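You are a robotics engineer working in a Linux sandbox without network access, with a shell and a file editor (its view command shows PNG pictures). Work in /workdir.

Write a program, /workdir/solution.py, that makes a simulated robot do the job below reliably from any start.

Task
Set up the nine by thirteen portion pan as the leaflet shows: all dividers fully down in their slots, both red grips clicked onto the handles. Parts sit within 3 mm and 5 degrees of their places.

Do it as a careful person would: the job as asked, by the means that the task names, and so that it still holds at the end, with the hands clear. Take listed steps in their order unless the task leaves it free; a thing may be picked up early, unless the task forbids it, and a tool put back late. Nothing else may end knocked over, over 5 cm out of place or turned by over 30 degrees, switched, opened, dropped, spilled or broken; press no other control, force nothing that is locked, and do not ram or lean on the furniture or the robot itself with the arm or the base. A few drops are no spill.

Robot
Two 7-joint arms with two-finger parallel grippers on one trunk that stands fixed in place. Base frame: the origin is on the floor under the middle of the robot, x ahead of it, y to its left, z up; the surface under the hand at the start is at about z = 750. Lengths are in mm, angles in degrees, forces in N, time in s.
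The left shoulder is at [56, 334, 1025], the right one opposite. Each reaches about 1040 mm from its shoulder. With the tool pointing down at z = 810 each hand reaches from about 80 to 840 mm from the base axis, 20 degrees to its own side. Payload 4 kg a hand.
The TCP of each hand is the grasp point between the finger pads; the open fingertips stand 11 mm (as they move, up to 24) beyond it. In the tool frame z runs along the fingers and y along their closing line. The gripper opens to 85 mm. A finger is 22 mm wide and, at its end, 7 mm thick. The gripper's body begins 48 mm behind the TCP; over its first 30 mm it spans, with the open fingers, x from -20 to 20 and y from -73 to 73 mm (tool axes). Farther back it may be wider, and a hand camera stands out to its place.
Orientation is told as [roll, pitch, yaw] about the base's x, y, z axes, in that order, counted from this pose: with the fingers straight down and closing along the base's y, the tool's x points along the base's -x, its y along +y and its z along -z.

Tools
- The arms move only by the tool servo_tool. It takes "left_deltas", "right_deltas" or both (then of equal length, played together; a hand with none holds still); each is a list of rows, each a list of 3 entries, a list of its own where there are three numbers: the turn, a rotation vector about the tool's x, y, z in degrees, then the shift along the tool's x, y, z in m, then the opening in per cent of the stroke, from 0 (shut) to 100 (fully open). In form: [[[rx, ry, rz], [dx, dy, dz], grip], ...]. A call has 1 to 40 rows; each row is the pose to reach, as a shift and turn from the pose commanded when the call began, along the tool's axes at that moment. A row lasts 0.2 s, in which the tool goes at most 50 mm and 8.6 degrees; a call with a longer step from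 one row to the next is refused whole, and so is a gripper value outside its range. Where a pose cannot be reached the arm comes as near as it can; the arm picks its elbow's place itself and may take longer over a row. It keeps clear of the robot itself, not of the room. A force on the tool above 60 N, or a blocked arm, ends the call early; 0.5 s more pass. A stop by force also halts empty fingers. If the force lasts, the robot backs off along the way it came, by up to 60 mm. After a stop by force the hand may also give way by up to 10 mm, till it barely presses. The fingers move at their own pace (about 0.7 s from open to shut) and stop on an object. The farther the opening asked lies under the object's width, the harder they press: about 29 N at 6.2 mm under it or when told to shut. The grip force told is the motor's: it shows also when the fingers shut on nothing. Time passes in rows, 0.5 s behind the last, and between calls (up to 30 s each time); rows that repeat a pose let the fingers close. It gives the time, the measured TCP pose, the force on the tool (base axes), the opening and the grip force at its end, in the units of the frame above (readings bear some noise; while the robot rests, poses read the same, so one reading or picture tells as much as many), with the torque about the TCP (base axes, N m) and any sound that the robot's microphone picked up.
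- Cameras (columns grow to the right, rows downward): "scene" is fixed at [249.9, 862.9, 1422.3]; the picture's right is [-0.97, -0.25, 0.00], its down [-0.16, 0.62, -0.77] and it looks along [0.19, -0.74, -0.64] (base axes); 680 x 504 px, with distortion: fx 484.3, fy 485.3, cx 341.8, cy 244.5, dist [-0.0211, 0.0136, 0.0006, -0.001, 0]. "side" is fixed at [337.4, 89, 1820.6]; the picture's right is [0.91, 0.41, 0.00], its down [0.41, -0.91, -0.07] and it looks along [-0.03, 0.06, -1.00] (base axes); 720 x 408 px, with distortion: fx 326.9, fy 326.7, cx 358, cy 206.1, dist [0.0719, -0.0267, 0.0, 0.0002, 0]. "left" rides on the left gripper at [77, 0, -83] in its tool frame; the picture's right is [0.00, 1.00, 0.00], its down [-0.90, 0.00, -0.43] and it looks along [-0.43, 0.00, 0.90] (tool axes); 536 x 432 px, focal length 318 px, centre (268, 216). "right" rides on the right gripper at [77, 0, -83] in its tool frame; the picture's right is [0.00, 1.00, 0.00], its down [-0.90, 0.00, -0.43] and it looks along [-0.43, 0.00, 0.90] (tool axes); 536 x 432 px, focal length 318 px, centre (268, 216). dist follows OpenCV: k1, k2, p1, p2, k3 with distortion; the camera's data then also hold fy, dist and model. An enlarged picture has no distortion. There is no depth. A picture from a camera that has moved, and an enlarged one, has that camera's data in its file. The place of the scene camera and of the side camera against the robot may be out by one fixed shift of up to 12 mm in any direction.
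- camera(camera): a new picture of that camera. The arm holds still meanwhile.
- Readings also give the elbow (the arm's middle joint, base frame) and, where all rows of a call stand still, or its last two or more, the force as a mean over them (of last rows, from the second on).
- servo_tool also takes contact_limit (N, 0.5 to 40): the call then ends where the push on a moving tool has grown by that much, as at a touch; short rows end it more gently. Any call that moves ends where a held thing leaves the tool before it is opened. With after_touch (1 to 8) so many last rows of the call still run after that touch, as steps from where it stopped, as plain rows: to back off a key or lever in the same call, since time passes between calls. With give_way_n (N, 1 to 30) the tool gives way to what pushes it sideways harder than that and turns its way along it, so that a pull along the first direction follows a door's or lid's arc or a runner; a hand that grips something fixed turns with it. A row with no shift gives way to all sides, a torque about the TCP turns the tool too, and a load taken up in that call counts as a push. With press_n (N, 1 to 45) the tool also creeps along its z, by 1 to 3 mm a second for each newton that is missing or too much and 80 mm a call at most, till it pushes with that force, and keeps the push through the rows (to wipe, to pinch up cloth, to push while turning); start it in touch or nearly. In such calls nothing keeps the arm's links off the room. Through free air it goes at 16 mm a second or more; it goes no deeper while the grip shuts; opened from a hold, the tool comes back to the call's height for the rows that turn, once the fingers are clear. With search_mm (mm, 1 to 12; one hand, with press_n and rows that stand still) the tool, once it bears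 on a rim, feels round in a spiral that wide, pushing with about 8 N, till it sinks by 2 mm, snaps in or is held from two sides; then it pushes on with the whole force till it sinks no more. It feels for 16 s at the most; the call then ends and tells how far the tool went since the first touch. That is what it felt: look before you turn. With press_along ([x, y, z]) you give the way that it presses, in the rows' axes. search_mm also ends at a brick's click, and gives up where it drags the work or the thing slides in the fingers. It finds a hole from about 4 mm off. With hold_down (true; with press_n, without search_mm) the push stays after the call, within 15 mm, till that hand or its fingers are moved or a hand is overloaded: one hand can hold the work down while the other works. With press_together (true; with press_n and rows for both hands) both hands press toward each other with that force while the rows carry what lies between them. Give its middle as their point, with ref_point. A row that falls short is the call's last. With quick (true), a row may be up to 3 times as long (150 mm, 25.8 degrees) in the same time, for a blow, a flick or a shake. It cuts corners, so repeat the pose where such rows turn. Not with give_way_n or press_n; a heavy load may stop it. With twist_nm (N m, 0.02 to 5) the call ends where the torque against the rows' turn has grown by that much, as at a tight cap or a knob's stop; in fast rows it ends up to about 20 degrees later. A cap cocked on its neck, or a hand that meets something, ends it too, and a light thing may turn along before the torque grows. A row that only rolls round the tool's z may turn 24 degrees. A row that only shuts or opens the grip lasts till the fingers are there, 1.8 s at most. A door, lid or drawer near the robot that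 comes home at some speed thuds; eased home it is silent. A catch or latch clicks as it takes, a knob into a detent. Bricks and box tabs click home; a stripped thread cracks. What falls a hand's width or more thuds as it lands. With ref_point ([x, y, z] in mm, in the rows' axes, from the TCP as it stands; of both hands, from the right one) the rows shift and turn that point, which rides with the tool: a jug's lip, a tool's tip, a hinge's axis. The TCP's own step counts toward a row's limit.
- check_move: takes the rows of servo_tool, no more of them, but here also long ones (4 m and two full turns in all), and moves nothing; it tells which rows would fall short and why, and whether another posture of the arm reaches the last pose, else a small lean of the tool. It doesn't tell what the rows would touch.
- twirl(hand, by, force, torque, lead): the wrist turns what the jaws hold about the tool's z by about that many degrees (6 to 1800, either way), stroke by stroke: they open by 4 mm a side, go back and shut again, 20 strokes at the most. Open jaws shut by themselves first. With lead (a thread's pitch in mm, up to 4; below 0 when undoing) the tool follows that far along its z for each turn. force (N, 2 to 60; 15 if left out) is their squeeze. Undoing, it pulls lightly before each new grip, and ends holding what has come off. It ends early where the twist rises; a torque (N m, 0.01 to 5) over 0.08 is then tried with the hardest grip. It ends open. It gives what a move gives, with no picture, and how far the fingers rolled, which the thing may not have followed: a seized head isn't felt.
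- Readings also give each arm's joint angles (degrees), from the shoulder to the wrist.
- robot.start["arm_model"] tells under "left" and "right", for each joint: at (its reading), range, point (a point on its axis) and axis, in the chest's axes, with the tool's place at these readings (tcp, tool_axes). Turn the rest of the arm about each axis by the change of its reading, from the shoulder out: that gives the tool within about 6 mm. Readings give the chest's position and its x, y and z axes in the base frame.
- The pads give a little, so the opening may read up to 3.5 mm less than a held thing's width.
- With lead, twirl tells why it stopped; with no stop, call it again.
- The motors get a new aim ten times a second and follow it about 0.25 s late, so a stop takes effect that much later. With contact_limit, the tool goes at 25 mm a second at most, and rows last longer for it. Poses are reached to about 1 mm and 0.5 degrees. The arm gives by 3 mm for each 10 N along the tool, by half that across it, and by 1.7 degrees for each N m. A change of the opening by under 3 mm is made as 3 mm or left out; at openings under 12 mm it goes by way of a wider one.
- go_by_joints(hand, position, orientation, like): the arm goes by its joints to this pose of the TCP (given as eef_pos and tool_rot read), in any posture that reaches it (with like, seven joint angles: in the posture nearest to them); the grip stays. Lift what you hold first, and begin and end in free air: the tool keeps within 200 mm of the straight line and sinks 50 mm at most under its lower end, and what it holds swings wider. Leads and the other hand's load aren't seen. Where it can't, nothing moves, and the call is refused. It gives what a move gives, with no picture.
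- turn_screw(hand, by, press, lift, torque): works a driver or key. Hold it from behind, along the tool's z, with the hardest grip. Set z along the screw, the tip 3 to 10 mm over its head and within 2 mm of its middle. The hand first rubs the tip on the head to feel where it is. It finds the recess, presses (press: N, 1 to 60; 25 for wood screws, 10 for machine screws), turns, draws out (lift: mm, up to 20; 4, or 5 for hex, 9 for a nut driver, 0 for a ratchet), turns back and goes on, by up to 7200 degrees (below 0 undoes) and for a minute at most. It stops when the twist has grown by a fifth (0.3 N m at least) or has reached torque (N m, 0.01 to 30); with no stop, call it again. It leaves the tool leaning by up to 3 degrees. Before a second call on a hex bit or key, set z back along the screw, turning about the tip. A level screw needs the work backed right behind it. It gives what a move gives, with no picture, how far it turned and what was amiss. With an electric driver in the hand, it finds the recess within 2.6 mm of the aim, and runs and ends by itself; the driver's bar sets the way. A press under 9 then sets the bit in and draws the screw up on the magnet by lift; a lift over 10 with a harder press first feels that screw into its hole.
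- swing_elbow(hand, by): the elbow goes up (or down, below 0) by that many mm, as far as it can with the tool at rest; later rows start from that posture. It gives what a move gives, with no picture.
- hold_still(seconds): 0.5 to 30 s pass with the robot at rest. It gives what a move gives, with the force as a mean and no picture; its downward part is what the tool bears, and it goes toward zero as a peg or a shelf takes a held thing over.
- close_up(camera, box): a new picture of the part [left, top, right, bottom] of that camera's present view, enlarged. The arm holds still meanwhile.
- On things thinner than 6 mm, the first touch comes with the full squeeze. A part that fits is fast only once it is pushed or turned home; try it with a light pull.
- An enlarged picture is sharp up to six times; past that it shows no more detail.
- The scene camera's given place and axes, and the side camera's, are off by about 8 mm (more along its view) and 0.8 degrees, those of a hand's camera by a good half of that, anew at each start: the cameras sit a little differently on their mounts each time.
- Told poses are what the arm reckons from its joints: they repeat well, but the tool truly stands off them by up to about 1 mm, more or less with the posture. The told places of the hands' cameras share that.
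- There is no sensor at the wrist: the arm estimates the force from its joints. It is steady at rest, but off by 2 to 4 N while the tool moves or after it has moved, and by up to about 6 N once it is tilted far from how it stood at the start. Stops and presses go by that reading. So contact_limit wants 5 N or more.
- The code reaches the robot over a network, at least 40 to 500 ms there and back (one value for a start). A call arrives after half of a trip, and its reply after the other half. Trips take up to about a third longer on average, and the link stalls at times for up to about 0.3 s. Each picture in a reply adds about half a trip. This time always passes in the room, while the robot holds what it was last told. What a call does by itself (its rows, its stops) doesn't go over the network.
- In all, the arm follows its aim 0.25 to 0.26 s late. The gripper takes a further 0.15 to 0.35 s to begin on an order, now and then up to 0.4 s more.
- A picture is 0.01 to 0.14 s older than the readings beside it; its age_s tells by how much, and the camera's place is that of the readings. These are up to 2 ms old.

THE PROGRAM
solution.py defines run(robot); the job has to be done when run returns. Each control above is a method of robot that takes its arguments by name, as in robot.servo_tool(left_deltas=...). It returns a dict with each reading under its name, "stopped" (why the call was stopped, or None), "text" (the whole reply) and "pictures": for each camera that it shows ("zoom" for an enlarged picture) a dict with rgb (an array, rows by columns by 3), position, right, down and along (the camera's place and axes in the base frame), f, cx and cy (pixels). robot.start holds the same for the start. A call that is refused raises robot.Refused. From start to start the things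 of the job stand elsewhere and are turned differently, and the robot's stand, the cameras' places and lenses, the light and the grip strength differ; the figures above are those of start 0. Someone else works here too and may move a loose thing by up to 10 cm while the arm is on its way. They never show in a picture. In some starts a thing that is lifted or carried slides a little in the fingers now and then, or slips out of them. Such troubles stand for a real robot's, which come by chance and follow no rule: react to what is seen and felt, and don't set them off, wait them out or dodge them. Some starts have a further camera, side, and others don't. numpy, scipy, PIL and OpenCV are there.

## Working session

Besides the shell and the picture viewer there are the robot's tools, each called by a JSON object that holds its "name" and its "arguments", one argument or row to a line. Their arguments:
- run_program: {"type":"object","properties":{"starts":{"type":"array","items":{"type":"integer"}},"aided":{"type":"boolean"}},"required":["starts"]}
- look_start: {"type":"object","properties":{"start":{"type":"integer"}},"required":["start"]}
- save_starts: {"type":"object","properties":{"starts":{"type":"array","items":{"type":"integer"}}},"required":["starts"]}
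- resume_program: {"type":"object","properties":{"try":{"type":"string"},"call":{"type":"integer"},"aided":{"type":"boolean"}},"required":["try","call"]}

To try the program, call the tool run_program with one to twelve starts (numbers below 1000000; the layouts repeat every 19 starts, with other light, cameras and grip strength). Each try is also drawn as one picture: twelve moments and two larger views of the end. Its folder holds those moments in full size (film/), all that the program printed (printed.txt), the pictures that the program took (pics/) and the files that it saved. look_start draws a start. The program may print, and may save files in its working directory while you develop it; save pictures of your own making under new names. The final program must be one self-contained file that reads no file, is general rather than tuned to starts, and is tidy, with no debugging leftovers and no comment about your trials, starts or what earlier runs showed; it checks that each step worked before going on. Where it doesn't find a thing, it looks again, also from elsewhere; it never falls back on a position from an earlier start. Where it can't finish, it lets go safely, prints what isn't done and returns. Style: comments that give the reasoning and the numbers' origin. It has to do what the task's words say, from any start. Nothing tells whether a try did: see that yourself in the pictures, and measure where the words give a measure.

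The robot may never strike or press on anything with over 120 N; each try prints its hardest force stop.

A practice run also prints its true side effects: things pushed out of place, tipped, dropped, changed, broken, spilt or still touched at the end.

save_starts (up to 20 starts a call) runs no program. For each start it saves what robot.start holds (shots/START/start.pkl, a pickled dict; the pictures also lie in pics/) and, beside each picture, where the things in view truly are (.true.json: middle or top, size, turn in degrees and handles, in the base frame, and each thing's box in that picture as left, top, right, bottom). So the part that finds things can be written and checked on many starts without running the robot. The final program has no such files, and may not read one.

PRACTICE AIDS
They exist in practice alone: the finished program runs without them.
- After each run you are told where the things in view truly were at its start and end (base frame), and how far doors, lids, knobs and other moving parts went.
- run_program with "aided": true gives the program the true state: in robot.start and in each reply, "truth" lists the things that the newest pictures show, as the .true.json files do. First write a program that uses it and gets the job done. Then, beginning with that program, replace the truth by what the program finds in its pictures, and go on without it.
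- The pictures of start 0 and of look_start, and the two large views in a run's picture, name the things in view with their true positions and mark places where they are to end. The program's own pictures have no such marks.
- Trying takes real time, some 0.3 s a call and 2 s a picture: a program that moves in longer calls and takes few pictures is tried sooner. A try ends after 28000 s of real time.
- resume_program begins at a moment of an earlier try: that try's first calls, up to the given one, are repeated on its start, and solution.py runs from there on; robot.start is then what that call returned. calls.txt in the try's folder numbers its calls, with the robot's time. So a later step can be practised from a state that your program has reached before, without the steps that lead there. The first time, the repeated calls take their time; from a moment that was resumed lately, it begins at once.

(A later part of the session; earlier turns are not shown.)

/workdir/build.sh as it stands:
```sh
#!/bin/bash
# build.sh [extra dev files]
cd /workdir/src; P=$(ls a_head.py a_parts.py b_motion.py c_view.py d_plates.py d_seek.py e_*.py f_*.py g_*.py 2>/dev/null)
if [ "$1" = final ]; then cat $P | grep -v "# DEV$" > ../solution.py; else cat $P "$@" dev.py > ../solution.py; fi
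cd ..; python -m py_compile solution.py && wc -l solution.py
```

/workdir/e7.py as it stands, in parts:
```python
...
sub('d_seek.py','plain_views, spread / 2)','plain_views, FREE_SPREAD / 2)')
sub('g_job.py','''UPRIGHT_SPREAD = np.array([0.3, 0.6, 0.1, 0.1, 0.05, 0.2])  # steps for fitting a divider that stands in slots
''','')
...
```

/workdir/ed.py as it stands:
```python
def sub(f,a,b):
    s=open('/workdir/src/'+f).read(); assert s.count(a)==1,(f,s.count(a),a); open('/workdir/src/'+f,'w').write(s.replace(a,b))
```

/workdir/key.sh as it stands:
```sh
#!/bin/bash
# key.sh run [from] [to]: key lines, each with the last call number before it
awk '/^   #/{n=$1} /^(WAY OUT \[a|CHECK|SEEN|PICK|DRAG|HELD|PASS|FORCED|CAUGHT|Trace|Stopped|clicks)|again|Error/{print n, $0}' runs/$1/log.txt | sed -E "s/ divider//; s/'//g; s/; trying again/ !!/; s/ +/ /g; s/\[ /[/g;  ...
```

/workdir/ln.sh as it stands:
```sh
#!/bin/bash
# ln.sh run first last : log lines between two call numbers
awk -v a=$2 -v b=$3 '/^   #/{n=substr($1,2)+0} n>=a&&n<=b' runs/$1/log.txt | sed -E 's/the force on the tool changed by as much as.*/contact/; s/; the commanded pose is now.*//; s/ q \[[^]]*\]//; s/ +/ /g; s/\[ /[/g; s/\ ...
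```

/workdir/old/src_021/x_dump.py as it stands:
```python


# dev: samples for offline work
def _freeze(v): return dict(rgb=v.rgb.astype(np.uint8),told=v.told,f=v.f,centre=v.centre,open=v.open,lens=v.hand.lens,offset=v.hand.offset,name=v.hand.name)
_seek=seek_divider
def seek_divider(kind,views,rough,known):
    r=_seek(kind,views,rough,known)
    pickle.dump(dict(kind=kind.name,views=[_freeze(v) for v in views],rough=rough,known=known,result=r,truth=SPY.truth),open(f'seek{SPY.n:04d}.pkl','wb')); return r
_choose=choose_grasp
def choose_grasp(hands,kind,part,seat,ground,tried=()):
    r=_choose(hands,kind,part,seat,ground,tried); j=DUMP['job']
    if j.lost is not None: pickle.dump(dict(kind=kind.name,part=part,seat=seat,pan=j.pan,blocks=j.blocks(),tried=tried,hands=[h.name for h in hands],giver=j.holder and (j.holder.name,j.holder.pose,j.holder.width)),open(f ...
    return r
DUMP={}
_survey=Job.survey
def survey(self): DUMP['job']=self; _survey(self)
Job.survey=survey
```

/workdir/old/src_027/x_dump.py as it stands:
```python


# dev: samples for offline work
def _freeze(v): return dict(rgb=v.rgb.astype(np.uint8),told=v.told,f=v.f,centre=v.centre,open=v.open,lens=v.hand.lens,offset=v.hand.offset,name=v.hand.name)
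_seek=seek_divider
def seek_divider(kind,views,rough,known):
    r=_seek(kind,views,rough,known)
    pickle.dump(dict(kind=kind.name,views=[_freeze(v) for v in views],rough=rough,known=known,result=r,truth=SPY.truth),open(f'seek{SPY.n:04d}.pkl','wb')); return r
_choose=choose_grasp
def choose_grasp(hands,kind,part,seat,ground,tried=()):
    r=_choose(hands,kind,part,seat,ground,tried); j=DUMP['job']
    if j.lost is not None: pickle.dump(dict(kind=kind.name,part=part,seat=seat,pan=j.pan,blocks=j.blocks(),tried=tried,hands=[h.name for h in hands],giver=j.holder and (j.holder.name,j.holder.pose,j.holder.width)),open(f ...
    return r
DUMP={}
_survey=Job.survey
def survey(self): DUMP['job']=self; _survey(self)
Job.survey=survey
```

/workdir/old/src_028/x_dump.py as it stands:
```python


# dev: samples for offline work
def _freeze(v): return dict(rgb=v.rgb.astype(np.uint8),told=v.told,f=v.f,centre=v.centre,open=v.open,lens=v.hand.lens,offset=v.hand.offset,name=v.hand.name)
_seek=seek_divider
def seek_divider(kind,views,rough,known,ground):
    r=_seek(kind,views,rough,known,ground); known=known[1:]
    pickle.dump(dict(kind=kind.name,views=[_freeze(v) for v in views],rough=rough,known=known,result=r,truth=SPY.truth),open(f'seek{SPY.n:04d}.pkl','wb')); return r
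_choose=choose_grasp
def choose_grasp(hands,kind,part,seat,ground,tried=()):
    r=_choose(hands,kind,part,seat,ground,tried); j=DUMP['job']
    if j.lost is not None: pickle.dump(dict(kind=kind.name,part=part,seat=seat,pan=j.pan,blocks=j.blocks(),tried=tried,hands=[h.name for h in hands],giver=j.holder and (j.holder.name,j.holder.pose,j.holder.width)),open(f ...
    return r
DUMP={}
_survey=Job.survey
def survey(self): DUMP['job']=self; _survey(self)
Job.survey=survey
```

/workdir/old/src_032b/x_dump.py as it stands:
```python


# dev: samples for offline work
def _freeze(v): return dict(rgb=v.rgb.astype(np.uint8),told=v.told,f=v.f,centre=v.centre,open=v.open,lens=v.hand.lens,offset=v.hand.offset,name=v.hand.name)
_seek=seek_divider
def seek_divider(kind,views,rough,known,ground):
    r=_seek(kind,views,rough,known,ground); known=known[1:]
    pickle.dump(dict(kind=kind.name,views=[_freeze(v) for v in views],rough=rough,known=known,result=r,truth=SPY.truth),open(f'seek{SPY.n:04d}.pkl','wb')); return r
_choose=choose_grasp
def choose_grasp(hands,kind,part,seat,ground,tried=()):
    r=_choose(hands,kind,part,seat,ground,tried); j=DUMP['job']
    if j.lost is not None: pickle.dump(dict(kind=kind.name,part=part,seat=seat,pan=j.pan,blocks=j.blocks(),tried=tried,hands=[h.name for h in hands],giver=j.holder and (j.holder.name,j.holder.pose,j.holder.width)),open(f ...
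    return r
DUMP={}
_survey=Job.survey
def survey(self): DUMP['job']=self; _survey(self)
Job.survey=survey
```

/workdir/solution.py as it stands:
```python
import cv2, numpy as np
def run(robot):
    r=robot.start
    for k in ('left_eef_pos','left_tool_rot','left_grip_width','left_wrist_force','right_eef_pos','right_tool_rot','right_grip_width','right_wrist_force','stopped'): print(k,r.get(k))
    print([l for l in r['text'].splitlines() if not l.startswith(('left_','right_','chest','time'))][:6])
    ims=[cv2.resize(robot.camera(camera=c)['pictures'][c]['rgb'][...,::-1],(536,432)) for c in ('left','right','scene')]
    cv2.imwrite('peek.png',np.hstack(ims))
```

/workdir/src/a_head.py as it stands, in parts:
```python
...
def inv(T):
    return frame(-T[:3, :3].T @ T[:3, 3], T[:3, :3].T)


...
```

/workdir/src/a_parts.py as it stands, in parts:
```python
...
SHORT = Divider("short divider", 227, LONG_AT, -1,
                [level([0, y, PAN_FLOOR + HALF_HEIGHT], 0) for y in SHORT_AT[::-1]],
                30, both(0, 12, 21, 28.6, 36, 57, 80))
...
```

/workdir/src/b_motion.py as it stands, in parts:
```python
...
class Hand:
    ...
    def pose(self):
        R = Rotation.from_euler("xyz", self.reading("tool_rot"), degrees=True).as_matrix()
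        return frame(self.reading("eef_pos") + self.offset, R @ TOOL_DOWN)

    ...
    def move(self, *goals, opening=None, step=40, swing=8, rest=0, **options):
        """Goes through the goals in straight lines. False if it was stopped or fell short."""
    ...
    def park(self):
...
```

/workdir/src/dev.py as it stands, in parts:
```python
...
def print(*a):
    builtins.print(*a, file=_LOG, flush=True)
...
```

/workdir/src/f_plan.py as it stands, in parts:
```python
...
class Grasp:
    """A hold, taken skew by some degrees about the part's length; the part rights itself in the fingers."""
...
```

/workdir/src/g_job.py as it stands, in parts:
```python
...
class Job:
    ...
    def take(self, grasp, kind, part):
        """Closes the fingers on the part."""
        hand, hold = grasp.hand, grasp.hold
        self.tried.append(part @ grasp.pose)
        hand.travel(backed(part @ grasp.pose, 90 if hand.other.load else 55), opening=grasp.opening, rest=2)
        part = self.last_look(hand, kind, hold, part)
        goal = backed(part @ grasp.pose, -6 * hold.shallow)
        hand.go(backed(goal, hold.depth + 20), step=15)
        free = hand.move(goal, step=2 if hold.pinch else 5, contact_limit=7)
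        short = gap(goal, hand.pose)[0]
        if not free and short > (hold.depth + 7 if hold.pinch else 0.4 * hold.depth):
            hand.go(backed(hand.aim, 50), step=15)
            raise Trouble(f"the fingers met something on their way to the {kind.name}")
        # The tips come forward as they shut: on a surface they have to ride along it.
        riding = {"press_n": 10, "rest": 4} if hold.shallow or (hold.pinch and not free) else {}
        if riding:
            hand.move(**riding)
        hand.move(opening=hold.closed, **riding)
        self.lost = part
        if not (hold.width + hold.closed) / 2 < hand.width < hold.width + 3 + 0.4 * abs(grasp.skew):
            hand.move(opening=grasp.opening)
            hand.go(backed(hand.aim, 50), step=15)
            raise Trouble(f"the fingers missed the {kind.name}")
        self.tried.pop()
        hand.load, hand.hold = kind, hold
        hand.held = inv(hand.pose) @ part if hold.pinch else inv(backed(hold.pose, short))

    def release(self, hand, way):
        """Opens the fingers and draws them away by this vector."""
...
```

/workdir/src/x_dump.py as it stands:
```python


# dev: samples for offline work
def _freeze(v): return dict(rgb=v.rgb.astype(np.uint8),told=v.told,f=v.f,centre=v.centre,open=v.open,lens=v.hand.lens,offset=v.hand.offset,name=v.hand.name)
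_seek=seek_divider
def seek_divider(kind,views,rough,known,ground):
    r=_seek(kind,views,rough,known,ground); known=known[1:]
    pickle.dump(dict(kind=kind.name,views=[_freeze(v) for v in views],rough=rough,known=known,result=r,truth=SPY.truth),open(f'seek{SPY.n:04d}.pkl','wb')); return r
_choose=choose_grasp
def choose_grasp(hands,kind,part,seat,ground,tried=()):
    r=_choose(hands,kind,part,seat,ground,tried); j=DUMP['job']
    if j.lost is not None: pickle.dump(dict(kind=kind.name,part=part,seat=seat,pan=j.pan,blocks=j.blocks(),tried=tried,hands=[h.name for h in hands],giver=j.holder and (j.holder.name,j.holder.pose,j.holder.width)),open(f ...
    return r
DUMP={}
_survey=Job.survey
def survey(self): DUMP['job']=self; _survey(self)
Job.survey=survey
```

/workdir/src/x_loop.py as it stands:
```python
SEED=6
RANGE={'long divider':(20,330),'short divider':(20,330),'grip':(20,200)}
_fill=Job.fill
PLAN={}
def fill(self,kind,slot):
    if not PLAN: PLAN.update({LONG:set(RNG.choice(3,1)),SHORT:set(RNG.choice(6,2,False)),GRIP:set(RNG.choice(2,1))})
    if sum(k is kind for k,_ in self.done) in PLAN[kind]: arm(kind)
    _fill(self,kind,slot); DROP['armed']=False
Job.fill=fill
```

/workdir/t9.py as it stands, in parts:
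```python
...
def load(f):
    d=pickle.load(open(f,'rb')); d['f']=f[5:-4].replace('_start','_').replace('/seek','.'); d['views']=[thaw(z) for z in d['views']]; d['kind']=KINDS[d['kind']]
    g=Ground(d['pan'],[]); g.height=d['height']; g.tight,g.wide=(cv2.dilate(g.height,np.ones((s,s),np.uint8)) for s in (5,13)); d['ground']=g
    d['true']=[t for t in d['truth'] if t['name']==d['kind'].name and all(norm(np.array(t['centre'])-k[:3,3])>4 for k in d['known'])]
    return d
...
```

```bash
cd /workdir && python - <<'EOF'
from ed import sub
sub('g_job.py','''        hand.move(opening=hold.closed, **riding)
        self.lost = part
''','''        # Shutting may twist the part out of the other hand and end the call; that is no loss if these fingers get it.
        given, hand.other.load = hand.other.load, None
        if not hand.move(opening=hold.closed, **riding) and given:
            hand.move(rest=3)
        hand.other.load, self.lost = given, part
''')
EOF
sed -i 's/^SEED=6/SEED=7/' src/x_loop.py; grep -c "PASS" runs/03[0-3]*/log.txt | awk -F: '{s+=$2} END{print "hand-overs in 030-033:",s}'; grep -h -A7 "^PASS" runs/0[23]*/log.txt | grep -E "held thing left|slipped|missed" | cut -c1-150 | head; ./build.sh x_dump.py x_force.py x_loop.py
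```

```text
hand-overs in 030-033: 34
   #664 1545s l se [626.4 158.6 882.1] [  29    0 -180] F [-1 -1  0] w 2.2 q [  1  46  -1  77 -33  61  15]  ['stopped in row 1 (right hand): the held 
a short divider slipped out of the right hand; trying again
2421 solution.py
```

{"name": "run_program", "arguments": {
  "starts": [179,180,181,182,183,184,185,186,187,188],
  "aided": true
}}

```text
start 179: the program ran to its end; ended at 1243 s after 575 calls; force stops 0; side effects: none; picture: runs/038_start179/film.png
truly, at the start (base frame, mm): portion pan middle [446.0, 0.0, 789.0], turned -90.0 degrees; long divider middle [396.0, 333.0, 793.0], turned 0.0 degrees; long divider middle [396.0, 293.0, 793.0], turned 0.0 degrees; long divider middle [396.0, 253.0, 793.0], turned 0.0 degrees; short divider middle [338.0, -250.0, 793.0], turned 0.0 degrees; short divider middle [338.0, -280.0, 793.0], turned 0.0 degrees; short divider middle [338.0, -310.0, 793.0], turned 0.0 degrees; short divider middle [338.0, -340.0, 793.0], turned 0.0 degrees; short divider middle [338.0, -370.0, 793.0], turned 0.0 degrees; short divider middle [338.0, -400.0, 793.0], turned 0.0 degrees; silicone grip middle [222.0, 71.0, 771.0], turned -11.0 degrees; silicone grip middle [241.0, -101.0, 771.0], turned -159.0 degrees; beech pastry board middle [396.0, -22.0, 756.0], turned -90.0 degrees; short divider holder middle [338.0, -325.0, 773.0], turned -90.0 degrees; long divider holder middle [396.0, 293.0, 773.0], turned -90.0 degrees; pan leaflet middle [726.0, 9.0, 883.0], turned -82.0 degrees
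truly, at the end (base frame, mm): portion pan middle [446.0, 0.0, 789.0], turned -90.0 degrees; long divider middle [389.0, 0.0, 789.0], turned -90.0 degrees; long divider middle [447.0, 0.0, 789.0], turned -90.0 degrees; long divider middle [504.0, 0.0, 789.0], turned 90.0 degrees; short divider middle [447.0, 118.0, 789.0], turned 0.0 degrees; short divider middle [447.0, 71.0, 789.0], turned 0.0 degrees; short divider middle [447.0, 24.0, 789.0], turned 0.0 degrees; short divider middle [446.0, -23.0, 789.0], turned 0.0 degrees; short divider middle [447.0, -71.0, 789.0], turned 0.0 degrees; short divider middle [447.0, -117.0, 789.0], turned 0.0 degrees; silicone grip middle [446.0, 200.0, 812.0], turned -90.0 degrees; silicone grip middle [446.0, -200.0, 812.0], turned -90.0 degrees; plastic measure middle [460.0, -734.0, 753.0], turned 178.0 degrees; plastic measure middle [640.0, -710.0, 752.0], turned 10.0 degrees; short divider holder middle [338.0, -325.0, 773.0], turned -90.0 degrees; long divider holder middle [396.0, 293.0, 773.0], turned -90.0 degrees
a long divider slipped out of the left hand; trying again
a short divider slipped out of the right hand; trying again
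a short divider slipped out of the right hand; trying again
a grip slipped out of the right hand; trying again
All nine dividers are down in their slots and both grips have clicked on.

start 180: the program ran to its end; ended at 1367 s after 603 calls; force stops 0; side effects: none; picture: runs/038_start180/film.png
truly, at the start (base frame, mm): portion pan middle [595.0, 93.0, 789.0], turned -90.0 degrees; long divider middle [545.0, 426.0, 793.0], turned 0.0 degrees; long divider middle [545.0, 386.0, 793.0], turned 0.0 degrees; long divider middle [545.0, 346.0, 793.0], turned 0.0 degrees; short divider middle [487.0, -157.0, 793.0], turned 0.0 degrees; short divider middle [487.0, -187.0, 793.0], turned 0.0 degrees; short divider middle [487.0, -217.0, 793.0], turned 0.0 degrees; short divider middle [487.0, -247.0, 793.0], turned 0.0 degrees; short divider middle [487.0, -277.0, 793.0], turned 0.0 degrees; short divider middle [487.0, -307.0, 793.0], turned 0.0 degrees; silicone grip middle [399.0, 112.0, 771.0], turned 48.0 degrees; silicone grip middle [404.0, -81.0, 771.0], turned 88.0 degrees; short divider holder middle [487.0, -232.0, 773.0], turned -90.0 degrees; beech pastry board middle [545.0, 71.0, 756.0], turned -90.0 degrees; long divider holder middle [545.0, 386.0, 773.0], turned -90.0 degrees
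truly, at the end (base frame, mm): portion pan middle [595.0, 93.0, 789.0], turned -90.0 degrees; long divider middle [538.0, 93.0, 789.0], turned -90.0 degrees; long divider middle [596.0, 93.0, 789.0], turned 90.0 degrees; long divider middle [653.0, 93.0, 789.0], turned -90.0 degrees; short divider middle [596.0, 211.0, 789.0], turned 0.0 degrees; short divider middle [596.0, 163.0, 789.0], turned 0.0 degrees; short divider middle [596.0, 116.0, 789.0], turned -180.0 degrees; short divider middle [595.0, 69.0, 789.0], turned 0.0 degrees; short divider middle [596.0, 22.0, 789.0], turned 0.0 degrees; short divider middle [596.0, -25.0, 789.0], turned 0.0 degrees; silicone grip middle [595.0, 293.0, 812.0], turned 90.0 degrees; silicone grip middle [596.0, -107.0, 812.0], turned 90.0 degrees; plastic measure middle [610.0, -634.0, 753.0], turned 178.0 degrees; long divider holder middle [545.0, 386.0, 773.0], turned -90.0 degrees
a long divider slipped out of the left hand; trying again
a short divider slipped out of the left hand; trying again
a short divider slipped out of the right hand; trying again
a short divider slipped out of the right hand; trying again
a short divider slipped out of the right hand; trying again
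a grip slipped out of the left hand; trying again
All nine dividers are down in their slots and both grips have clicked on.

start 181: the program ran to its end; ended at 2335 s after 857 calls; force stops 0; side effects: none; picture: runs/038_start181/film.png
truly, at the start (base frame, mm): portion pan middle [502.0, 185.0, 789.0], turned -90.0 degrees; long divider middle [450.0, 517.0, 793.0], turned 0.0 degrees; long divider middle [450.0, 477.0, 793.0], turned 0.0 degrees; long divider middle [450.0, 437.0, 793.0], turned 0.0 degrees; short divider middle [395.0, -66.0, 793.0], turned 0.0 degrees; short divider middle [395.0, -96.0, 793.0], turned 0.0 degrees; short divider middle [395.0, -126.0, 793.0], turned 0.0 degrees; short divider middle [395.0, -156.0, 793.0], turned 0.0 degrees; short divider middle [395.0, -186.0, 793.0], turned 0.0 degrees; short divider middle [396.0, -216.0, 793.0], turned 0.0 degrees; silicone grip middle [306.0, 319.0, 771.0], turned 73.0 degrees; silicone grip middle [311.0, 119.0, 771.0], turned -79.0 degrees; long divider holder middle [450.0, 477.0, 773.0], turned -90.0 degrees; short divider holder middle [395.0, -141.0, 773.0], turned -90.0 degrees; beech pastry board middle [452.0, 162.0, 756.0], turned -90.0 degrees; pan leaflet middle [790.0, 163.0, 883.0], turned -98.0 degrees
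truly, at the end (base frame, mm): portion pan middle [502.0, 185.0, 789.0], turned -90.0 degrees; long divider middle [445.0, 185.0, 789.0], turned -90.0 degrees; long divider middle [502.0, 185.0, 789.0], turned 90.0 degrees; long divider middle [560.0, 185.0, 789.0], turned -90.0 degrees; short divider middle [502.0, 303.0, 789.0], turned 0.0 degrees; short divider middle [502.0, 255.0, 789.0], turned 0.0 degrees; short divider middle [502.0, 208.0, 789.0], turned 0.0 degrees; short divider middle [502.0, 161.0, 789.0], turned 0.0 degrees; short divider middle [503.0, 114.0, 789.0], turned 0.0 degrees; short divider middle [503.0, 67.0, 789.0], turned 0.0 degrees; silicone grip middle [501.0, 385.0, 812.0], turned 90.0 degrees; silicone grip middle [503.0, -15.0, 812.0], turned -90.0 degrees; long divider holder middle [450.0, 478.0, 773.0], turned -90.0 degrees; plastic measure middle [510.0, -534.0, 753.0], turned 178.0 degrees; plastic measure middle [670.0, -642.0, 753.0], turned -5.0 degrees; plastic measure middle [690.0, -511.0, 752.0], turned 10.0 degrees
a long divider slipped out of the left hand; trying again
a short divider slipped out of the left hand; trying again
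the short divider can't be got into the open; trying again
a short divider slipped out of the right hand; trying again
a grip slipped out of the left hand; trying again
All nine dividers are down in their slots and both grips have clicked on.

start 182: the program ran to its end; ended at 1582 s after 616 calls; force stops 0; side effects: none; picture: runs/038_start182/film.png
truly, at the start (base frame, mm): portion pan middle [501.0, 137.0, 789.0], turned -90.0 degrees; long divider middle [450.0, 470.0, 793.0], turned 0.0 degrees; long divider middle [450.0, 430.0, 793.0], turned 0.0 degrees; long divider middle [450.0, 390.0, 793.0], turned 0.0 degrees; short divider middle [393.0, -113.0, 793.0], turned 0.0 degrees; short divider middle [393.0, -143.0, 793.0], turned 0.0 degrees; short divider middle [394.0, -173.0, 793.0], turned 0.0 degrees; short divider middle [394.0, -203.0, 793.0], turned 0.0 degrees; short divider middle [394.0, -233.0, 793.0], turned 0.0 degrees; short divider middle [394.0, -263.0, 793.0], turned 0.0 degrees; silicone grip middle [318.0, 270.0, 771.0], turned 163.0 degrees; silicone grip middle [338.0, 6.0, 771.0], turned 167.0 degrees; short divider holder middle [394.0, -188.0, 773.0], turned -90.0 degrees; beech pastry board middle [451.0, 115.0, 756.0], turned -90.0 degrees; pan leaflet middle [772.0, 157.0, 883.0], turned -94.0 degrees; long divider holder middle [450.0, 430.0, 773.0], turned -90.0 degrees
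truly, at the end (base frame, mm): portion pan middle [502.0, 137.0, 789.0], turned -90.0 degrees; long divider middle [445.0, 137.0, 789.0], turned -90.0 degrees; long divider middle [502.0, 137.0, 789.0], turned -90.0 degrees; long divider middle [559.0, 137.0, 789.0], turned -90.0 degrees; short divider middle [502.0, 255.0, 789.0], turned 0.0 degrees; short divider middle [502.0, 207.0, 789.0], turned 0.0 degrees; short divider middle [502.0, 160.0, 789.0], turned 0.0 degrees; short divider middle [502.0, 113.0, 789.0], turned 0.0 degrees; short divider middle [503.0, 66.0, 789.0], turned 0.0 degrees; short divider middle [502.0, 19.0, 789.0], turned 0.0 degrees; silicone grip middle [502.0, 337.0, 812.0], turned 90.0 degrees; silicone grip middle [502.0, -63.0, 812.0], turned 90.0 degrees; plastic measure middle [510.0, -634.0, 753.0], turned 178.0 degrees; long divider holder middle [451.0, 430.0, 773.0], turned -90.0 degrees; plastic measure middle [690.0, -610.0, 752.0], turned 10.0 degrees; plastic measure middle [670.0, -742.0, 753.0], turned -5.0 degrees
a long divider slipped out of the left hand; trying again
a short divider slipped out of the right hand; trying again
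a short divider slipped out of the right hand; trying again
a grip slipped out of the right hand; trying again
All nine dividers are down in their slots and both grips have clicked on.

start 183: the program ran to its end; ended at 1504 s after 669 calls; force stops 0; side effects: none; picture: runs/038_start183/film.png
truly, at the start (base frame, mm): portion pan middle [499.0, 212.0, 789.0], turned -90.0 degrees; long divider middle [451.0, 545.0, 793.0], turned 0.0 degrees; long divider middle [451.0, 505.0, 793.0], turned 0.0 degrees; long divider middle [450.0, 465.0, 793.0], turned 0.0 degrees; short divider middle [389.0, -37.0, 793.0], turned 0.0 degrees; short divider middle [389.0, -67.0, 793.0], turned 0.0 degrees; short divider middle [389.0, -97.0, 793.0], turned 0.0 degrees; short divider middle [389.0, -127.0, 793.0], turned 0.0 degrees; short divider middle [388.0, -157.0, 793.0], turned 0.0 degrees; short divider middle [388.0, -187.0, 793.0], turned 0.0 degrees; silicone grip middle [311.0, 333.0, 771.0], turned -59.0 degrees; silicone grip middle [313.0, 106.0, 771.0], turned 0.0 degrees; long divider holder middle [451.0, 505.0, 773.0], turned -90.0 degrees; short divider holder middle [389.0, -112.0, 773.0], turned -90.0 degrees; beech pastry board middle [449.0, 190.0, 756.0], turned -90.0 degrees; pan leaflet middle [769.0, 152.0, 883.0], turned -89.0 degrees
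truly, at the end (base frame, mm): portion pan middle [498.0, 220.0, 789.0], turned -93.0 degrees; long divider middle [441.0, 224.0, 789.0], turned -93.0 degrees; long divider middle [499.0, 221.0, 789.0], turned -93.0 degrees; long divider middle [556.0, 218.0, 789.0], turned 87.0 degrees; short divider middle [505.0, 338.0, 789.0], turned -3.0 degrees; short divider middle [503.0, 291.0, 789.0], turned -3.0 degrees; short divider middle [500.0, 244.0, 789.0], turned -3.0 degrees; short divider middle [498.0, 197.0, 789.0], turned -3.0 degrees; short divider middle [495.0, 150.0, 789.0], turned -3.0 degrees; short divider middle [493.0, 103.0, 789.0], turned -3.0 degrees; silicone grip middle [509.0, 420.0, 812.0], turned -93.0 degrees; silicone grip middle [488.0, 21.0, 812.0], turned 87.0 degrees; long divider holder middle [451.0, 505.0, 773.0], turned -90.0 degrees; plastic measure middle [510.0, -584.0, 753.0], turned 178.0 degrees; plastic measure middle [670.0, -692.0, 753.0], turned -5.0 degrees; plastic measure middle [690.0, -560.0, 752.0], turned 10.0 degrees
a long divider slipped out of the left hand; trying again
a long divider slipped out of the left hand; trying again
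a short divider slipped out of the right hand; trying again
a short divider slipped out of the right hand; trying again
the fingers missed the short divider; trying again
a short divider slipped out of the left hand; trying again
a grip slipped out of the left hand; trying again
All nine dividers are down in their slots and both grips have clicked on.

start 184: the program ran to its end; ended at 1312 s after 572 calls; force stops 0; side effects: none; picture: runs/038_start184/film.png
truly, at the start (base frame, mm): portion pan middle [645.0, 143.0, 789.0], turned -90.0 degrees; long divider middle [595.0, 476.0, 793.0], turned 0.0 degrees; long divider middle [595.0, 436.0, 793.0], turned 0.0 degrees; long divider middle [595.0, 396.0, 793.0], turned 0.0 degrees; short divider middle [537.0, -107.0, 793.0], turned 0.0 degrees; short divider middle [537.0, -137.0, 793.0], turned 0.0 degrees; short divider middle [537.0, -167.0, 793.0], turned 0.0 degrees; short divider middle [537.0, -197.0, 793.0], turned 0.0 degrees; short divider middle [537.0, -227.0, 793.0], turned 0.0 degrees; short divider middle [537.0, -257.0, 793.0], turned 0.0 degrees; silicone grip middle [472.0, 221.0, 771.0], turned 141.0 degrees; silicone grip middle [435.0, 101.0, 771.0], turned 1.0 degrees; short divider holder middle [537.0, -182.0, 773.0], turned -90.0 degrees; beech pastry board middle [595.0, 121.0, 756.0], turned -90.0 degrees; long divider holder middle [595.0, 436.0, 773.0], turned -90.0 degrees
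truly, at the end (base frame, mm): portion pan middle [645.0, 143.0, 789.0], turned -90.0 degrees; long divider middle [588.0, 143.0, 789.0], turned -90.0 degrees; long divider middle [645.0, 143.0, 789.0], turned -90.0 degrees; long divider middle [703.0, 143.0, 789.0], turned 90.0 degrees; short divider middle [645.0, 261.0, 789.0], turned 0.0 degrees; short divider middle [646.0, 214.0, 789.0], turned 0.0 degrees; short divider middle [646.0, 167.0, 789.0], turned 0.0 degrees; short divider middle [645.0, 119.0, 789.0], turned 0.0 degrees; short divider middle [646.0, 72.0, 789.0], turned 0.0 degrees; short divider middle [646.0, 25.0, 789.0], turned 0.0 degrees; silicone grip middle [645.0, 343.0, 812.0], turned 90.0 degrees; silicone grip middle [645.0, -57.0, 812.0], turned 90.0 degrees; long divider holder middle [595.0, 436.0, 773.0], turned -90.0 degrees; plastic measure middle [660.0, -584.0, 753.0], turned 178.0 degrees
a long divider slipped out of the left hand; trying again
a short divider slipped out of the left hand; trying again
a short divider slipped out of the right hand; trying again
a grip slipped out of the left hand; trying again
All nine dividers are down in their slots and both grips have clicked on.

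start 185: the program ran to its end; ended at 1251 s after 586 calls; force stops 0; side effects: none; picture: runs/038_start185/film.png
truly, at the start (base frame, mm): portion pan middle [595.0, 194.0, 789.0], turned -90.0 degrees; long divider middle [543.0, 527.0, 793.0], turned 0.0 degrees; long divider middle [543.0, 487.0, 793.0], turned 0.0 degrees; long divider middle [543.0, 447.0, 793.0], turned 0.0 degrees; short divider middle [490.0, -57.0, 793.0], turned 0.0 degrees; short divider middle [490.0, -87.0, 793.0], turned 0.0 degrees; short divider middle [490.0, -117.0, 793.0], turned 0.0 degrees; short divider middle [490.0, -147.0, 793.0], turned 0.0 degrees; short divider middle [491.0, -177.0, 793.0], turned 0.0 degrees; short divider middle [491.0, -207.0, 793.0], turned 0.0 degrees; silicone grip middle [410.0, 256.0, 771.0], turned 0.0 degrees; silicone grip middle [394.0, 9.0, 771.0], turned 121.0 degrees; short divider holder middle [490.0, -132.0, 773.0], turned -90.0 degrees; beech pastry board middle [546.0, 172.0, 756.0], turned -90.0 degrees; long divider holder middle [543.0, 487.0, 773.0], turned -90.0 degrees
truly, at the end (base frame, mm): portion pan middle [596.0, 195.0, 789.0], turned -89.0 degrees; long divider middle [653.0, 195.0, 789.0], turned -89.0 degrees; long divider middle [539.0, 194.0, 789.0], turned -89.0 degrees; long divider middle [596.0, 195.0, 789.0], turned -89.0 degrees; short divider middle [595.0, 313.0, 789.0], turned 1.0 degrees; short divider middle [595.0, 266.0, 789.0], turned 1.0 degrees; short divider middle [596.0, 219.0, 789.0], turned 1.0 degrees; short divider middle [597.0, 171.0, 789.0], turned 1.0 degrees; short divider middle [597.0, 124.0, 789.0], turned 1.0 degrees; short divider middle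 [598.0, 77.0, 789.0], turned 1.0 degrees; silicone grip middle [594.0, 395.0, 812.0], turned 91.0 degrees; silicone grip middle [598.0, -5.0, 812.0], turned 91.0 degrees; long divider holder middle [543.0, 490.0, 773.0], turned -90.0 degrees; plastic measure middle [610.0, -584.0, 753.0], turned 178.0 degrees
a long divider slipped out of the left hand; trying again
a long divider slipped out of the left hand; trying again
a short divider slipped out of the left hand; trying again
a short divider slipped out of the left hand; trying again
a short divider slipped out of the left hand; trying again
a grip slipped out of the right hand; trying again
All nine dividers are down in their slots and both grips have clicked on.

start 186: the program ran to its end; ended at 1478 s after 550 calls; force stops 0; side effects: none; picture: runs/038_start186/film.png
truly, at the start (base frame, mm): portion pan middle [454.0, 71.0, 789.0], turned -91.0 degrees; long divider middle [407.0, 405.0, 793.0], turned -1.0 degrees; long divider middle [407.0, 365.0, 793.0], turned -1.0 degrees; long divider middle [406.0, 325.0, 793.0], turned -1.0 degrees; short divider middle [343.0, -178.0, 793.0], turned -1.0 degrees; short divider middle [343.0, -208.0, 793.0], turned -1.0 degrees; short divider middle [343.0, -238.0, 793.0], turned -1.0 degrees; short divider middle [342.0, -268.0, 793.0], turned -1.0 degrees; short divider middle [342.0, -298.0, 793.0], turned -1.0 degrees; short divider middle [342.0, -328.0, 793.0], turned -1.0 degrees; silicone grip middle [277.0, 96.0, 771.0], turned -109.0 degrees; silicone grip middle [247.0, -60.0, 771.0], turned 60.0 degrees; pan leaflet middle [749.0, 83.0, 883.0], turned -83.0 degrees; beech pastry board middle [403.0, 50.0, 756.0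], turned -91.0 degrees; short divider holder middle [342.0, -253.0, 773.0], turned -91.0 degrees; long divider holder middle [407.0, 365.0, 773.0], turned -91.0 degrees
truly, at the end (base frame, mm): portion pan middle [454.0, 71.0, 789.0], turned -90.0 degrees; long divider middle [397.0, 72.0, 789.0], turned -91.0 degrees; long divider middle [454.0, 71.0, 789.0], turned -90.0 degrees; long divider middle [512.0, 71.0, 789.0], turned -90.0 degrees; short divider middle [456.0, 189.0, 789.0], turned 0.0 degrees; short divider middle [455.0, 142.0, 789.0], turned 0.0 degrees; short divider middle [454.0, 94.0, 789.0], turned 0.0 degrees; short divider middle [454.0, 47.0, 789.0], turned 0.0 degrees; short divider middle [454.0, 1.0, 789.0], turned 0.0 degrees; short divider middle [454.0, -47.0, 789.0], turned 0.0 degrees; silicone grip middle [456.0, 271.0, 812.0], turned -90.0 degrees; silicone grip middle [453.0, -129.0, 812.0], turned 90.0 degrees; plastic measure middle [460.0, -634.0, 753.0], turned 178.0 degrees; plastic measure middle [640.0, -610.0, 752.0], turned 10.0 degrees; long divider holder middle [407.0, 365.0, 773.0], turned -91.0 degrees; plastic measure middle [620.0, -742.0, 753.0], turned -5.0 degrees
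a long divider slipped out of the left hand; trying again
a short divider slipped out of the right hand; trying again
a short divider slipped out of the right hand; trying again
a grip slipped out of the right hand; trying again
All nine dividers are down in their slots and both grips have clicked on.

start 187: the program ran to its end; ended at 1241 s after 598 calls; force stops 0; side effects: none; picture: runs/038_start187/film.png
truly, at the start (base frame, mm): portion pan middle [645.0, -20.0, 789.0], turned -89.0 degrees; long divider middle [592.0, 313.0, 793.0], turned 1.0 degrees; long divider middle [592.0, 273.0, 793.0], turned 1.0 degrees; long divider middle [593.0, 233.0, 793.0], turned 1.0 degrees; short divider middle [540.0, -271.0, 793.0], turned 1.0 degrees; short divider middle [540.0, -301.0, 793.0], turned 1.0 degrees; short divider middle [541.0, -331.0, 793.0], turned 1.0 degrees; short divider middle [541.0, -361.0, 793.0], turned 1.0 degrees; short divider middle [541.0, -391.0, 793.0], turned 1.0 degrees; short divider middle [542.0, -421.0, 793.0], turned 1.0 degrees; silicone grip middle [455.0, 75.0, 771.0], turned -123.0 degrees; silicone grip middle [437.0, -85.0, 771.0], turned 152.0 degrees; short divider holder middle [541.0, -346.0, 773.0], turned -89.0 degrees; beech pastry board middle [596.0, -42.0, 756.0], turned -89.0 degrees; long divider holder middle [592.0, 273.0, 773.0], turned -89.0 degrees
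truly, at the end (base frame, mm): portion pan middle [646.0, -20.0, 789.0], turned -89.0 degrees; long divider middle [589.0, -20.0, 789.0], turned 91.0 degrees; long divider middle [646.0, -20.0, 789.0], turned -89.0 degrees; long divider middle [703.0, -19.0, 789.0], turned -89.0 degrees; short divider middle [645.0, 98.0, 789.0], turned 1.0 degrees; short divider middle [646.0, 51.0, 789.0], turned 1.0 degrees; short divider middle [646.0, 4.0, 789.0], turned 1.0 degrees; short divider middle [647.0, -43.0, 789.0], turned 1.0 degrees; short divider middle [647.0, -90.0, 789.0], turned 1.0 degrees; short divider middle [648.0, -138.0, 789.0], turned 1.0 degrees; silicone grip middle [644.0, 180.0, 812.0], turned -89.0 degrees; silicone grip middle [648.0, -220.0, 812.0], turned 91.0 degrees; short divider holder middle [541.0, -344.0, 773.0], turned -89.0 degrees; plastic measure middle [660.0, -684.0, 753.0], turned 178.0 degrees
a long divider slipped out of the left hand; trying again
a short divider slipped out of the right hand; trying again
a short divider slipped out of the right hand; trying again
the left hand did not get to [645. 181. 866.]; trying again
a grip slipped out of the left hand; trying again
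All nine dividers are down in their slots and both grips have clicked on.

start 188: the program ran to its end; ended at 1097 s after 525 calls; force stops 0; side effects: none; picture: runs/038_start188/film.png
truly, at the start (base frame, mm): portion pan middle [595.0, 93.0, 789.0], turned -90.0 degrees; long divider middle [545.0, 426.0, 793.0], turned 0.0 degrees; long divider middle [545.0, 386.0, 793.0], turned 0.0 degrees; long divider middle [545.0, 346.0, 793.0], turned 0.0 degrees; short divider middle [487.0, -157.0, 793.0], turned 0.0 degrees; short divider middle [487.0, -187.0, 793.0], turned 0.0 degrees; short divider middle [487.0, -217.0, 793.0], turned 0.0 degrees; short divider middle [487.0, -247.0, 793.0], turned 0.0 degrees; short divider middle [487.0, -277.0, 793.0], turned 0.0 degrees; short divider middle [487.0, -307.0, 793.0], turned 0.0 degrees; silicone grip middle [409.0, 116.0, 771.0], turned -91.0 degrees; silicone grip middle [407.0, -64.0, 771.0], turned -37.0 degrees; short divider holder middle [487.0, -232.0, 773.0], turned -90.0 degrees; beech pastry board middle [545.0, 71.0, 756.0], turned -90.0 degrees; long divider holder middle [545.0, 386.0, 773.0], turned -90.0 degrees
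truly, at the end (base frame, mm): portion pan middle [596.0, 93.0, 789.0], turned -90.0 degrees; long divider middle [539.0, 93.0, 789.0], turned -90.0 degrees; long divider middle [596.0, 93.0, 789.0], turned -90.0 degrees; long divider middle [653.0, 93.0, 789.0], turned -90.0 degrees; short divider middle [596.0, 211.0, 789.0], turned 0.0 degrees; short divider middle [596.0, 164.0, 789.0], turned 0.0 degrees; short divider middle [596.0, 117.0, 789.0], turned 0.0 degrees; short divider middle [596.0, 69.0, 789.0], turned 0.0 degrees; short divider middle [596.0, 22.0, 789.0], turned 0.0 degrees; short divider middle [596.0, -25.0, 789.0], turned 0.0 degrees; silicone grip middle [596.0, 293.0, 812.0], turned -90.0 degrees; silicone grip middle [596.0, -107.0, 812.0], turned -90.0 degrees; plastic measure middle [610.0, -634.0, 753.0], turned 178.0 degrees; long divider holder middle [545.0, 386.0, 773.0], turned -90.0 degrees
a long divider slipped out of the left hand; trying again
a short divider slipped out of the right hand; trying again
a short divider slipped out of the right hand; trying again
a grip slipped out of the left hand; trying again
All nine dividers are down in their slots and both grips have clicked on.
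```

```bash
cd /workdir && ./key.sh 038_start181 | sed -n '6,32p'; echo; ./key.sh 038_start183 | head -32; echo; ./key.sh 038_start187 | grep -B4 -A3 "did not"; grep -h "pan moved" runs/038_start183/log.txt | awk '{print}' | grep -v -E "\[ ?-?0\.[0-9]? +-?0\.[0-9]? ?\]" | head
```

```text
#122 PASS right {roll 0 along -47 lean 0 depth 25 skew 0}
#217 FORCED DROP row 1 of 6
#218 a short slipped out of the left hand !!
#240 SEEN short [-109.3 -225.1 12.1] x [1. 0. -0.] z [-0. 0.9 -0.5] 0.79 err [-1 2 -1] tilt 121
#240 DRAG right [-0.1 -23.9 -14.6] 0 [-20.3 34.5 0.]
#266 SEEN short [-112. -218.5 5.2] x [1. 0. -0.] z [-0. 1. -0.2] 0.84 err [-1 1 -1] tilt 102
#266 DRAG right [-0.1 -27.4 -5.9] 0 [-71.7 25.3 0.]
#292 SEEN short [-122.8 -216.5 5.] x [-1. -0. -0.] z [-0. 1. -0.2] 0.84 err [-1 1 0] tilt 101
#292 DRAG right [17. 27.4 -5.6] 0 [-9.9 26.2 0.]
#318 SEEN short [-123.9 -216.8 4.9] x [1. 0. -0.] z [-0. 1. -0.2] 0.84 err [-1 1 0] tilt 101
#318 DRAG right [-0.1 -27.4 -5.7] 0 [-64.1 22.7 0.]
#346 SEEN short [-132.9 -214.6 5.] x [-1. -0. -0.] z [-0. 1. -0.2] 0.83 err [-1 1 0] tilt 101
#346 DRAG right [-0. 27.5 -5.] 0 [3.9 23.7 0.]
#370 SEEN short [-132.6 -214.3 5.1] x [1. 0. -0.] z [-0. 1. -0.2] 0.83 err [0 2 0] tilt 101
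#370 DRAG right [-0. -27.6 -4.8] 0 [-18.2 21.2 0.]
#397 SEEN short [-133.2 -213.9 5.1] x [1. 0. 0.] z [-0. 1. -0.2] 0.82 err [-1 2 0] tilt 101
#397 DRAG right [0. -27.6 -4.7] 0 [-18.2 21.3 0.]
#403 the short cant be got into the open !!
#423 SEEN short [-135.1 -211.6 4.6] x [1. 0. 0.] z [-0. 1. -0.2] 0.82 err [-1 1 0] tilt 100
#423 DRAG right [0. -27.7 -4.4] 0 [-52.8 18.7 0.]
#451 SEEN short [-156. -203.2 0.7] x [1. 0. -0.] z [-0. 1. 0.] 0.8 err [-1 1 0] tilt 90
#451 DRAG right [-0.1 -28. 0.3] 0 [5.9 10.5 0.]
#477 SEEN short [-149.1 -192.3 0.6] x [-1. -0. 0.] z [-0. 1. 0.] 0.81 err [-1 1 0] tilt 90
#477 PICK short right [353. -7.5 762.6] {roll -90 along 12 lean 35 depth 2 skew 0}
#483 WAY OUT [array([0. 0. 3.]) array([-45.  -0.8 3.])]
#492 HELD [-1.4 1.9 -2.9] [0.5 -0.6 -0.6] 0.6 err [0 3 3] tilt 89
#516 SEEN short [-1.8 -1.8 52.] x [-1. 0.2 0.] z [0.2 1. -0.] 0.87 err [0 1 0] tilt 90

#45 FORCED DROP row 12 of 17
#46 a long slipped out of the left hand !!
#67 SEEN long [9. 43.8 32.6] x [0.3 -0.9 -0.2] z [-1. -0.3 -0.] 0.76 err [1 -1 0] tilt 93
#67 PICK long left [508.6 255.3 794.6] {roll -90 along 0 lean 0 depth 11 skew 0}
#84 HELD [0.2 0.7 0.4] [1.3 0.2 0.3] 0.65 err [0 0 0] tilt 46
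#84 PASS right {roll 0 along -47 lean 5 depth 25 skew 0}
#165 a long slipped out of the left hand !!
#188 SEEN long [-51.4 333.4 29.3] x [1. -0. 0.] z [-0. 0. 1.] 0.7 err [1 0 -2] tilt 0
#188 PICK long left [450.9 545.6 791.3] {roll 0 along 0 lean 0 depth 25 skew 0}
#344 FORCED DROP row 0 of 13
#345 a short slipped out of the right hand !!
#365 SEEN short [-92.4 -283. 23.2] x [-1. 0. 0.] z [0. 1. 0.] 0.84 err [0 0 0] tilt 90
#365 PICK short right [406. -70.8 785.2] {roll -90 along 0 lean -12 depth 11 skew 0}
#384 HELD [0.4 -0.9 -1.3] [-0. -0.4 -0.3] 0.67 err [1 0 -1] tilt 46
#384 PASS left {roll 0 along 36 lean 0 depth 25 skew 0}
#429 FORCED DROP row 7 of 12
#430 a short slipped out of the right hand !!
#450 SEEN short [-24.4 -135.8 52.2] x [1. 0. -0.] z [-0. 1. -0.] 0.86 err [1 -1 -1] tilt 90
#450 PICK short left [473.6 76.1 814.2] {roll 90 along -12 lean 35 depth 2 skew 0}
#458 the fingers missed the short !!
#479 SEEN short [-22.2 -142.3 52.2] x [-1. 0. 0.] z [0. 1. 0.] 0.76 err [0 0 -1] tilt 90
#479 PICK short left [475.5 69.5 814.2] {roll -90 along 26 lean 35 depth 2 skew 0}
#489 a short slipped out of the left hand !!
#511 SEEN short [-21.8 -136.1 52.1] x [-1. 0.1 0.] z [0.1 1. -0.] 0.87 err [0 -1 -1] tilt 90
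#511 PICK short left [469.1 85.4 814.1] {roll 0 along 21 lean -10 depth 15 skew -45}
#594 SEEN grip [-178.4 -125. 8.2] x [0. 1. 0.] z [-0. -0. 1.] 0.76 err [0 0 -1] tilt 0
#594 PICK grip left [313.4 105.5 770.2] {roll 0 along 0 lean 0 depth 16.5 skew 0}
#606 clicks 1 -2.1232870370035926
#613 CHECK [0.5 -0.4 -1.7] [0.3 0.2 -0.] 0.72 err [0 -1 -2] tilt 0
#625 SEEN grip [-193.5 102.1 8.7] x [0.9 0.5 -0.] z [0. 0. 1.] 0.87 err [0 0 0] tilt 0
#625 PICK grip left [310.9 332.6 770.7] {roll 0 along 0 lean -10 depth 16.5 skew 0}
#632 FORCED DROP row 0 of 10

#539 CHECK [-0.2 0.1 -0.8] [1. 0.1 0.2] 0.91 err [2 1 -1] tilt 0
#550 SEEN grip [-189.7 96.9 8.3] x [-0.8 0.6 -0.] z [-0. -0. 1.] 0.82 err [1 1 -1] tilt 0
#550 PICK grip left [456.8 75.5 770.3] {roll 0 along 0 lean 0 depth 16.5 skew 0}
#558 FORCED DROP row 1 of 10
#559 the left hand did not get to [645. 181. 866.] !!
#565 a grip slipped out of the left hand !!
#578 SEEN grip [-25.2 229.8 40.7] x [0.5 -0.7 0.5] z [-0.8 -0.5 0.3] 0.87 err [2 0 -2] tilt 75
#578 PICK grip left [619.5 210. 802.7] {roll 0 along -12 lean 0 depth 11 skew -30}
pan moved [-0.7  8.5] -2.61
```

```bash
cd /workdir && ./build.sh x_dump.py
```

```text
2387 solution.py
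```

{"name": "run_program", "arguments": {
  "starts": [321]
}}

```text
start 321: the program ran to its end; ended at 1018 s after 459 calls; force stops 0; side effects: none; picture: runs/039_start321/film.png
truly, at the start (base frame, mm): portion pan middle [595.0, 93.0, 789.0], turned -90.0 degrees; long divider middle [545.0, 426.0, 793.0], turned 0.0 degrees; long divider middle [545.0, 386.0, 793.0], turned 0.0 degrees; long divider middle [545.0, 346.0, 793.0], turned 0.0 degrees; short divider middle [487.0, -157.0, 793.0], turned 0.0 degrees; short divider middle [487.0, -187.0, 793.0], turned 0.0 degrees; short divider middle [487.0, -217.0, 793.0], turned 0.0 degrees; short divider middle [487.0, -247.0, 793.0], turned 0.0 degrees; short divider middle [487.0, -277.0, 793.0], turned 0.0 degrees; short divider middle [487.0, -307.0, 793.0], turned 0.0 degrees; silicone grip middle [409.0, 116.0, 771.0], turned -91.0 degrees; silicone grip middle [407.0, -64.0, 771.0], turned -37.0 degrees; long divider holder middle [545.0, 386.0, 773.0], turned -90.0 degrees; beech pastry board middle [545.0, 71.0, 756.0], turned -90.0 degrees; short divider holder middle [487.0, -232.0, 773.0], turned -90.0 degrees; pan leaflet middle [850.0, 116.0, 883.0], turned -92.0 degrees
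truly, at the end (base frame, mm): portion pan middle [596.0, 93.0, 789.0], turned -90.0 degrees; long divider middle [539.0, 93.0, 789.0], turned -90.0 degrees; long divider middle [596.0, 93.0, 789.0], turned -90.0 degrees; long divider middle [653.0, 93.0, 789.0], turned -90.0 degrees; short divider middle [596.0, 211.0, 789.0], turned 0.0 degrees; short divider middle [596.0, 164.0, 789.0], turned 0.0 degrees; short divider middle [596.0, 117.0, 789.0], turned 0.0 degrees; short divider middle [596.0, 70.0, 789.0], turned 0.0 degrees; short divider middle [596.0, 22.0, 789.0], turned 0.0 degrees; short divider middle [596.0, -24.0, 789.0], turned 0.0 degrees; silicone grip middle [596.0, 293.0, 812.0], turned -90.0 degrees; silicone grip middle [595.0, -107.0, 812.0], turned -90.0 degrees; plastic measure middle [610.0, -634.0, 753.0], turned 178.0 degrees; long divider holder middle [545.0, 386.0, 773.0], turned -90.0 degrees
a short divider slipped out of the right hand; trying again
the fingers missed the grip; trying again
All nine dividers are down in their slots and both grips have clicked on.
```

```bash
cd /workdir && ./key.sh 039_start321; n=$(./key.sh 039_start321 | grep PASS | tail -1 | cut -d' ' -f1 | tr -d '#'); [ -n "$n" ] && ./ln.sh 039_start321 $n $((n+10)) 170
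```

```text
#324 a short slipped out of the right hand !!
#342 SEEN short [-110. -401. 29.7] x [1. -0. -0.] z [0. 0. 1.] 0.75 
#342 PICK short right [485.1 -307.6 791.7] {roll 0 along 21 lean 0 depth 25 skew 0}
#391 SEEN grip [-188. -157.1 9.1] x [0.6 0.8 0.] z [0. -0. 1.] 0.94 
#391 PICK grip right [406.9 -63.4 771.1] {roll 0 along 0 lean 0 depth 16.5 skew 0}
#398 the fingers missed the grip !!
#408 SEEN grip [-173.2 -76.8 9.] x [0.5 0.9 0.] z [-0. 0. 1.] 0.92 
#408 PICK grip right [421.9 16.5 771.] {roll 0 along 0 lean 0 depth 16.5 skew 0}
#420 clicks 1 -1.7623471399051596
#427 CHECK [0.1 0.2 -1.2] [-0.2 -0. -0.2] 0.83 
#437 SEEN grip [-186.8 22. 8.7] x [-1. 0. -0.] z [-0. -0.1 1.] 0.72 
#437 PICK grip left [408.8 116.1 770.7] {roll 0 along 0 lean 0 depth 16.5 skew 0}
#449 clicks 1 -1.2048081176802725
#456 CHECK [0. 0. -0.7] [0. -0.2 -0.3] 0.79 
```

```bash
cd /workdir && cat > src/x_hand.py <<'EOF'


def run(robot):
    job=Job(robot); L,R=job.left,job.right
    L.load=SHORT; L.hold=[h for h in SHORT.holds if h.shallow][0]; L.opening=L.hold.closed; L.held=inv(L.hold.pose)
    hold=[h for h in SHORT.holds if h.roll==0 and h.depth==25 and h.lean==0][0]; R.opening=hold.opening
    g=Grasp(R,hold,0); part=R.pose@inv(g.pose)
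    R.travel=R.go=lambda *a,**k:None; job.last_look=lambda hand,kind,hold,part:part
    move=R.move
    def spy(*a,**k):
        if 'contact_limit' in k: return True
        ok=move(*a,**k); print('move',k,ok,job.link.reply['stopped'],R.width,L.width); return ok
    R.move=spy
    job.take(g,SHORT,part)
    job.release(L,-60*L.aim[:3,2]); L.park()
    print('right holds',R.load and R.load.name,R.width,'left holds',L.load)
EOF
./build.sh final && cat src/x_hand.py >> solution.py
```

```text
2297 solution.py
```

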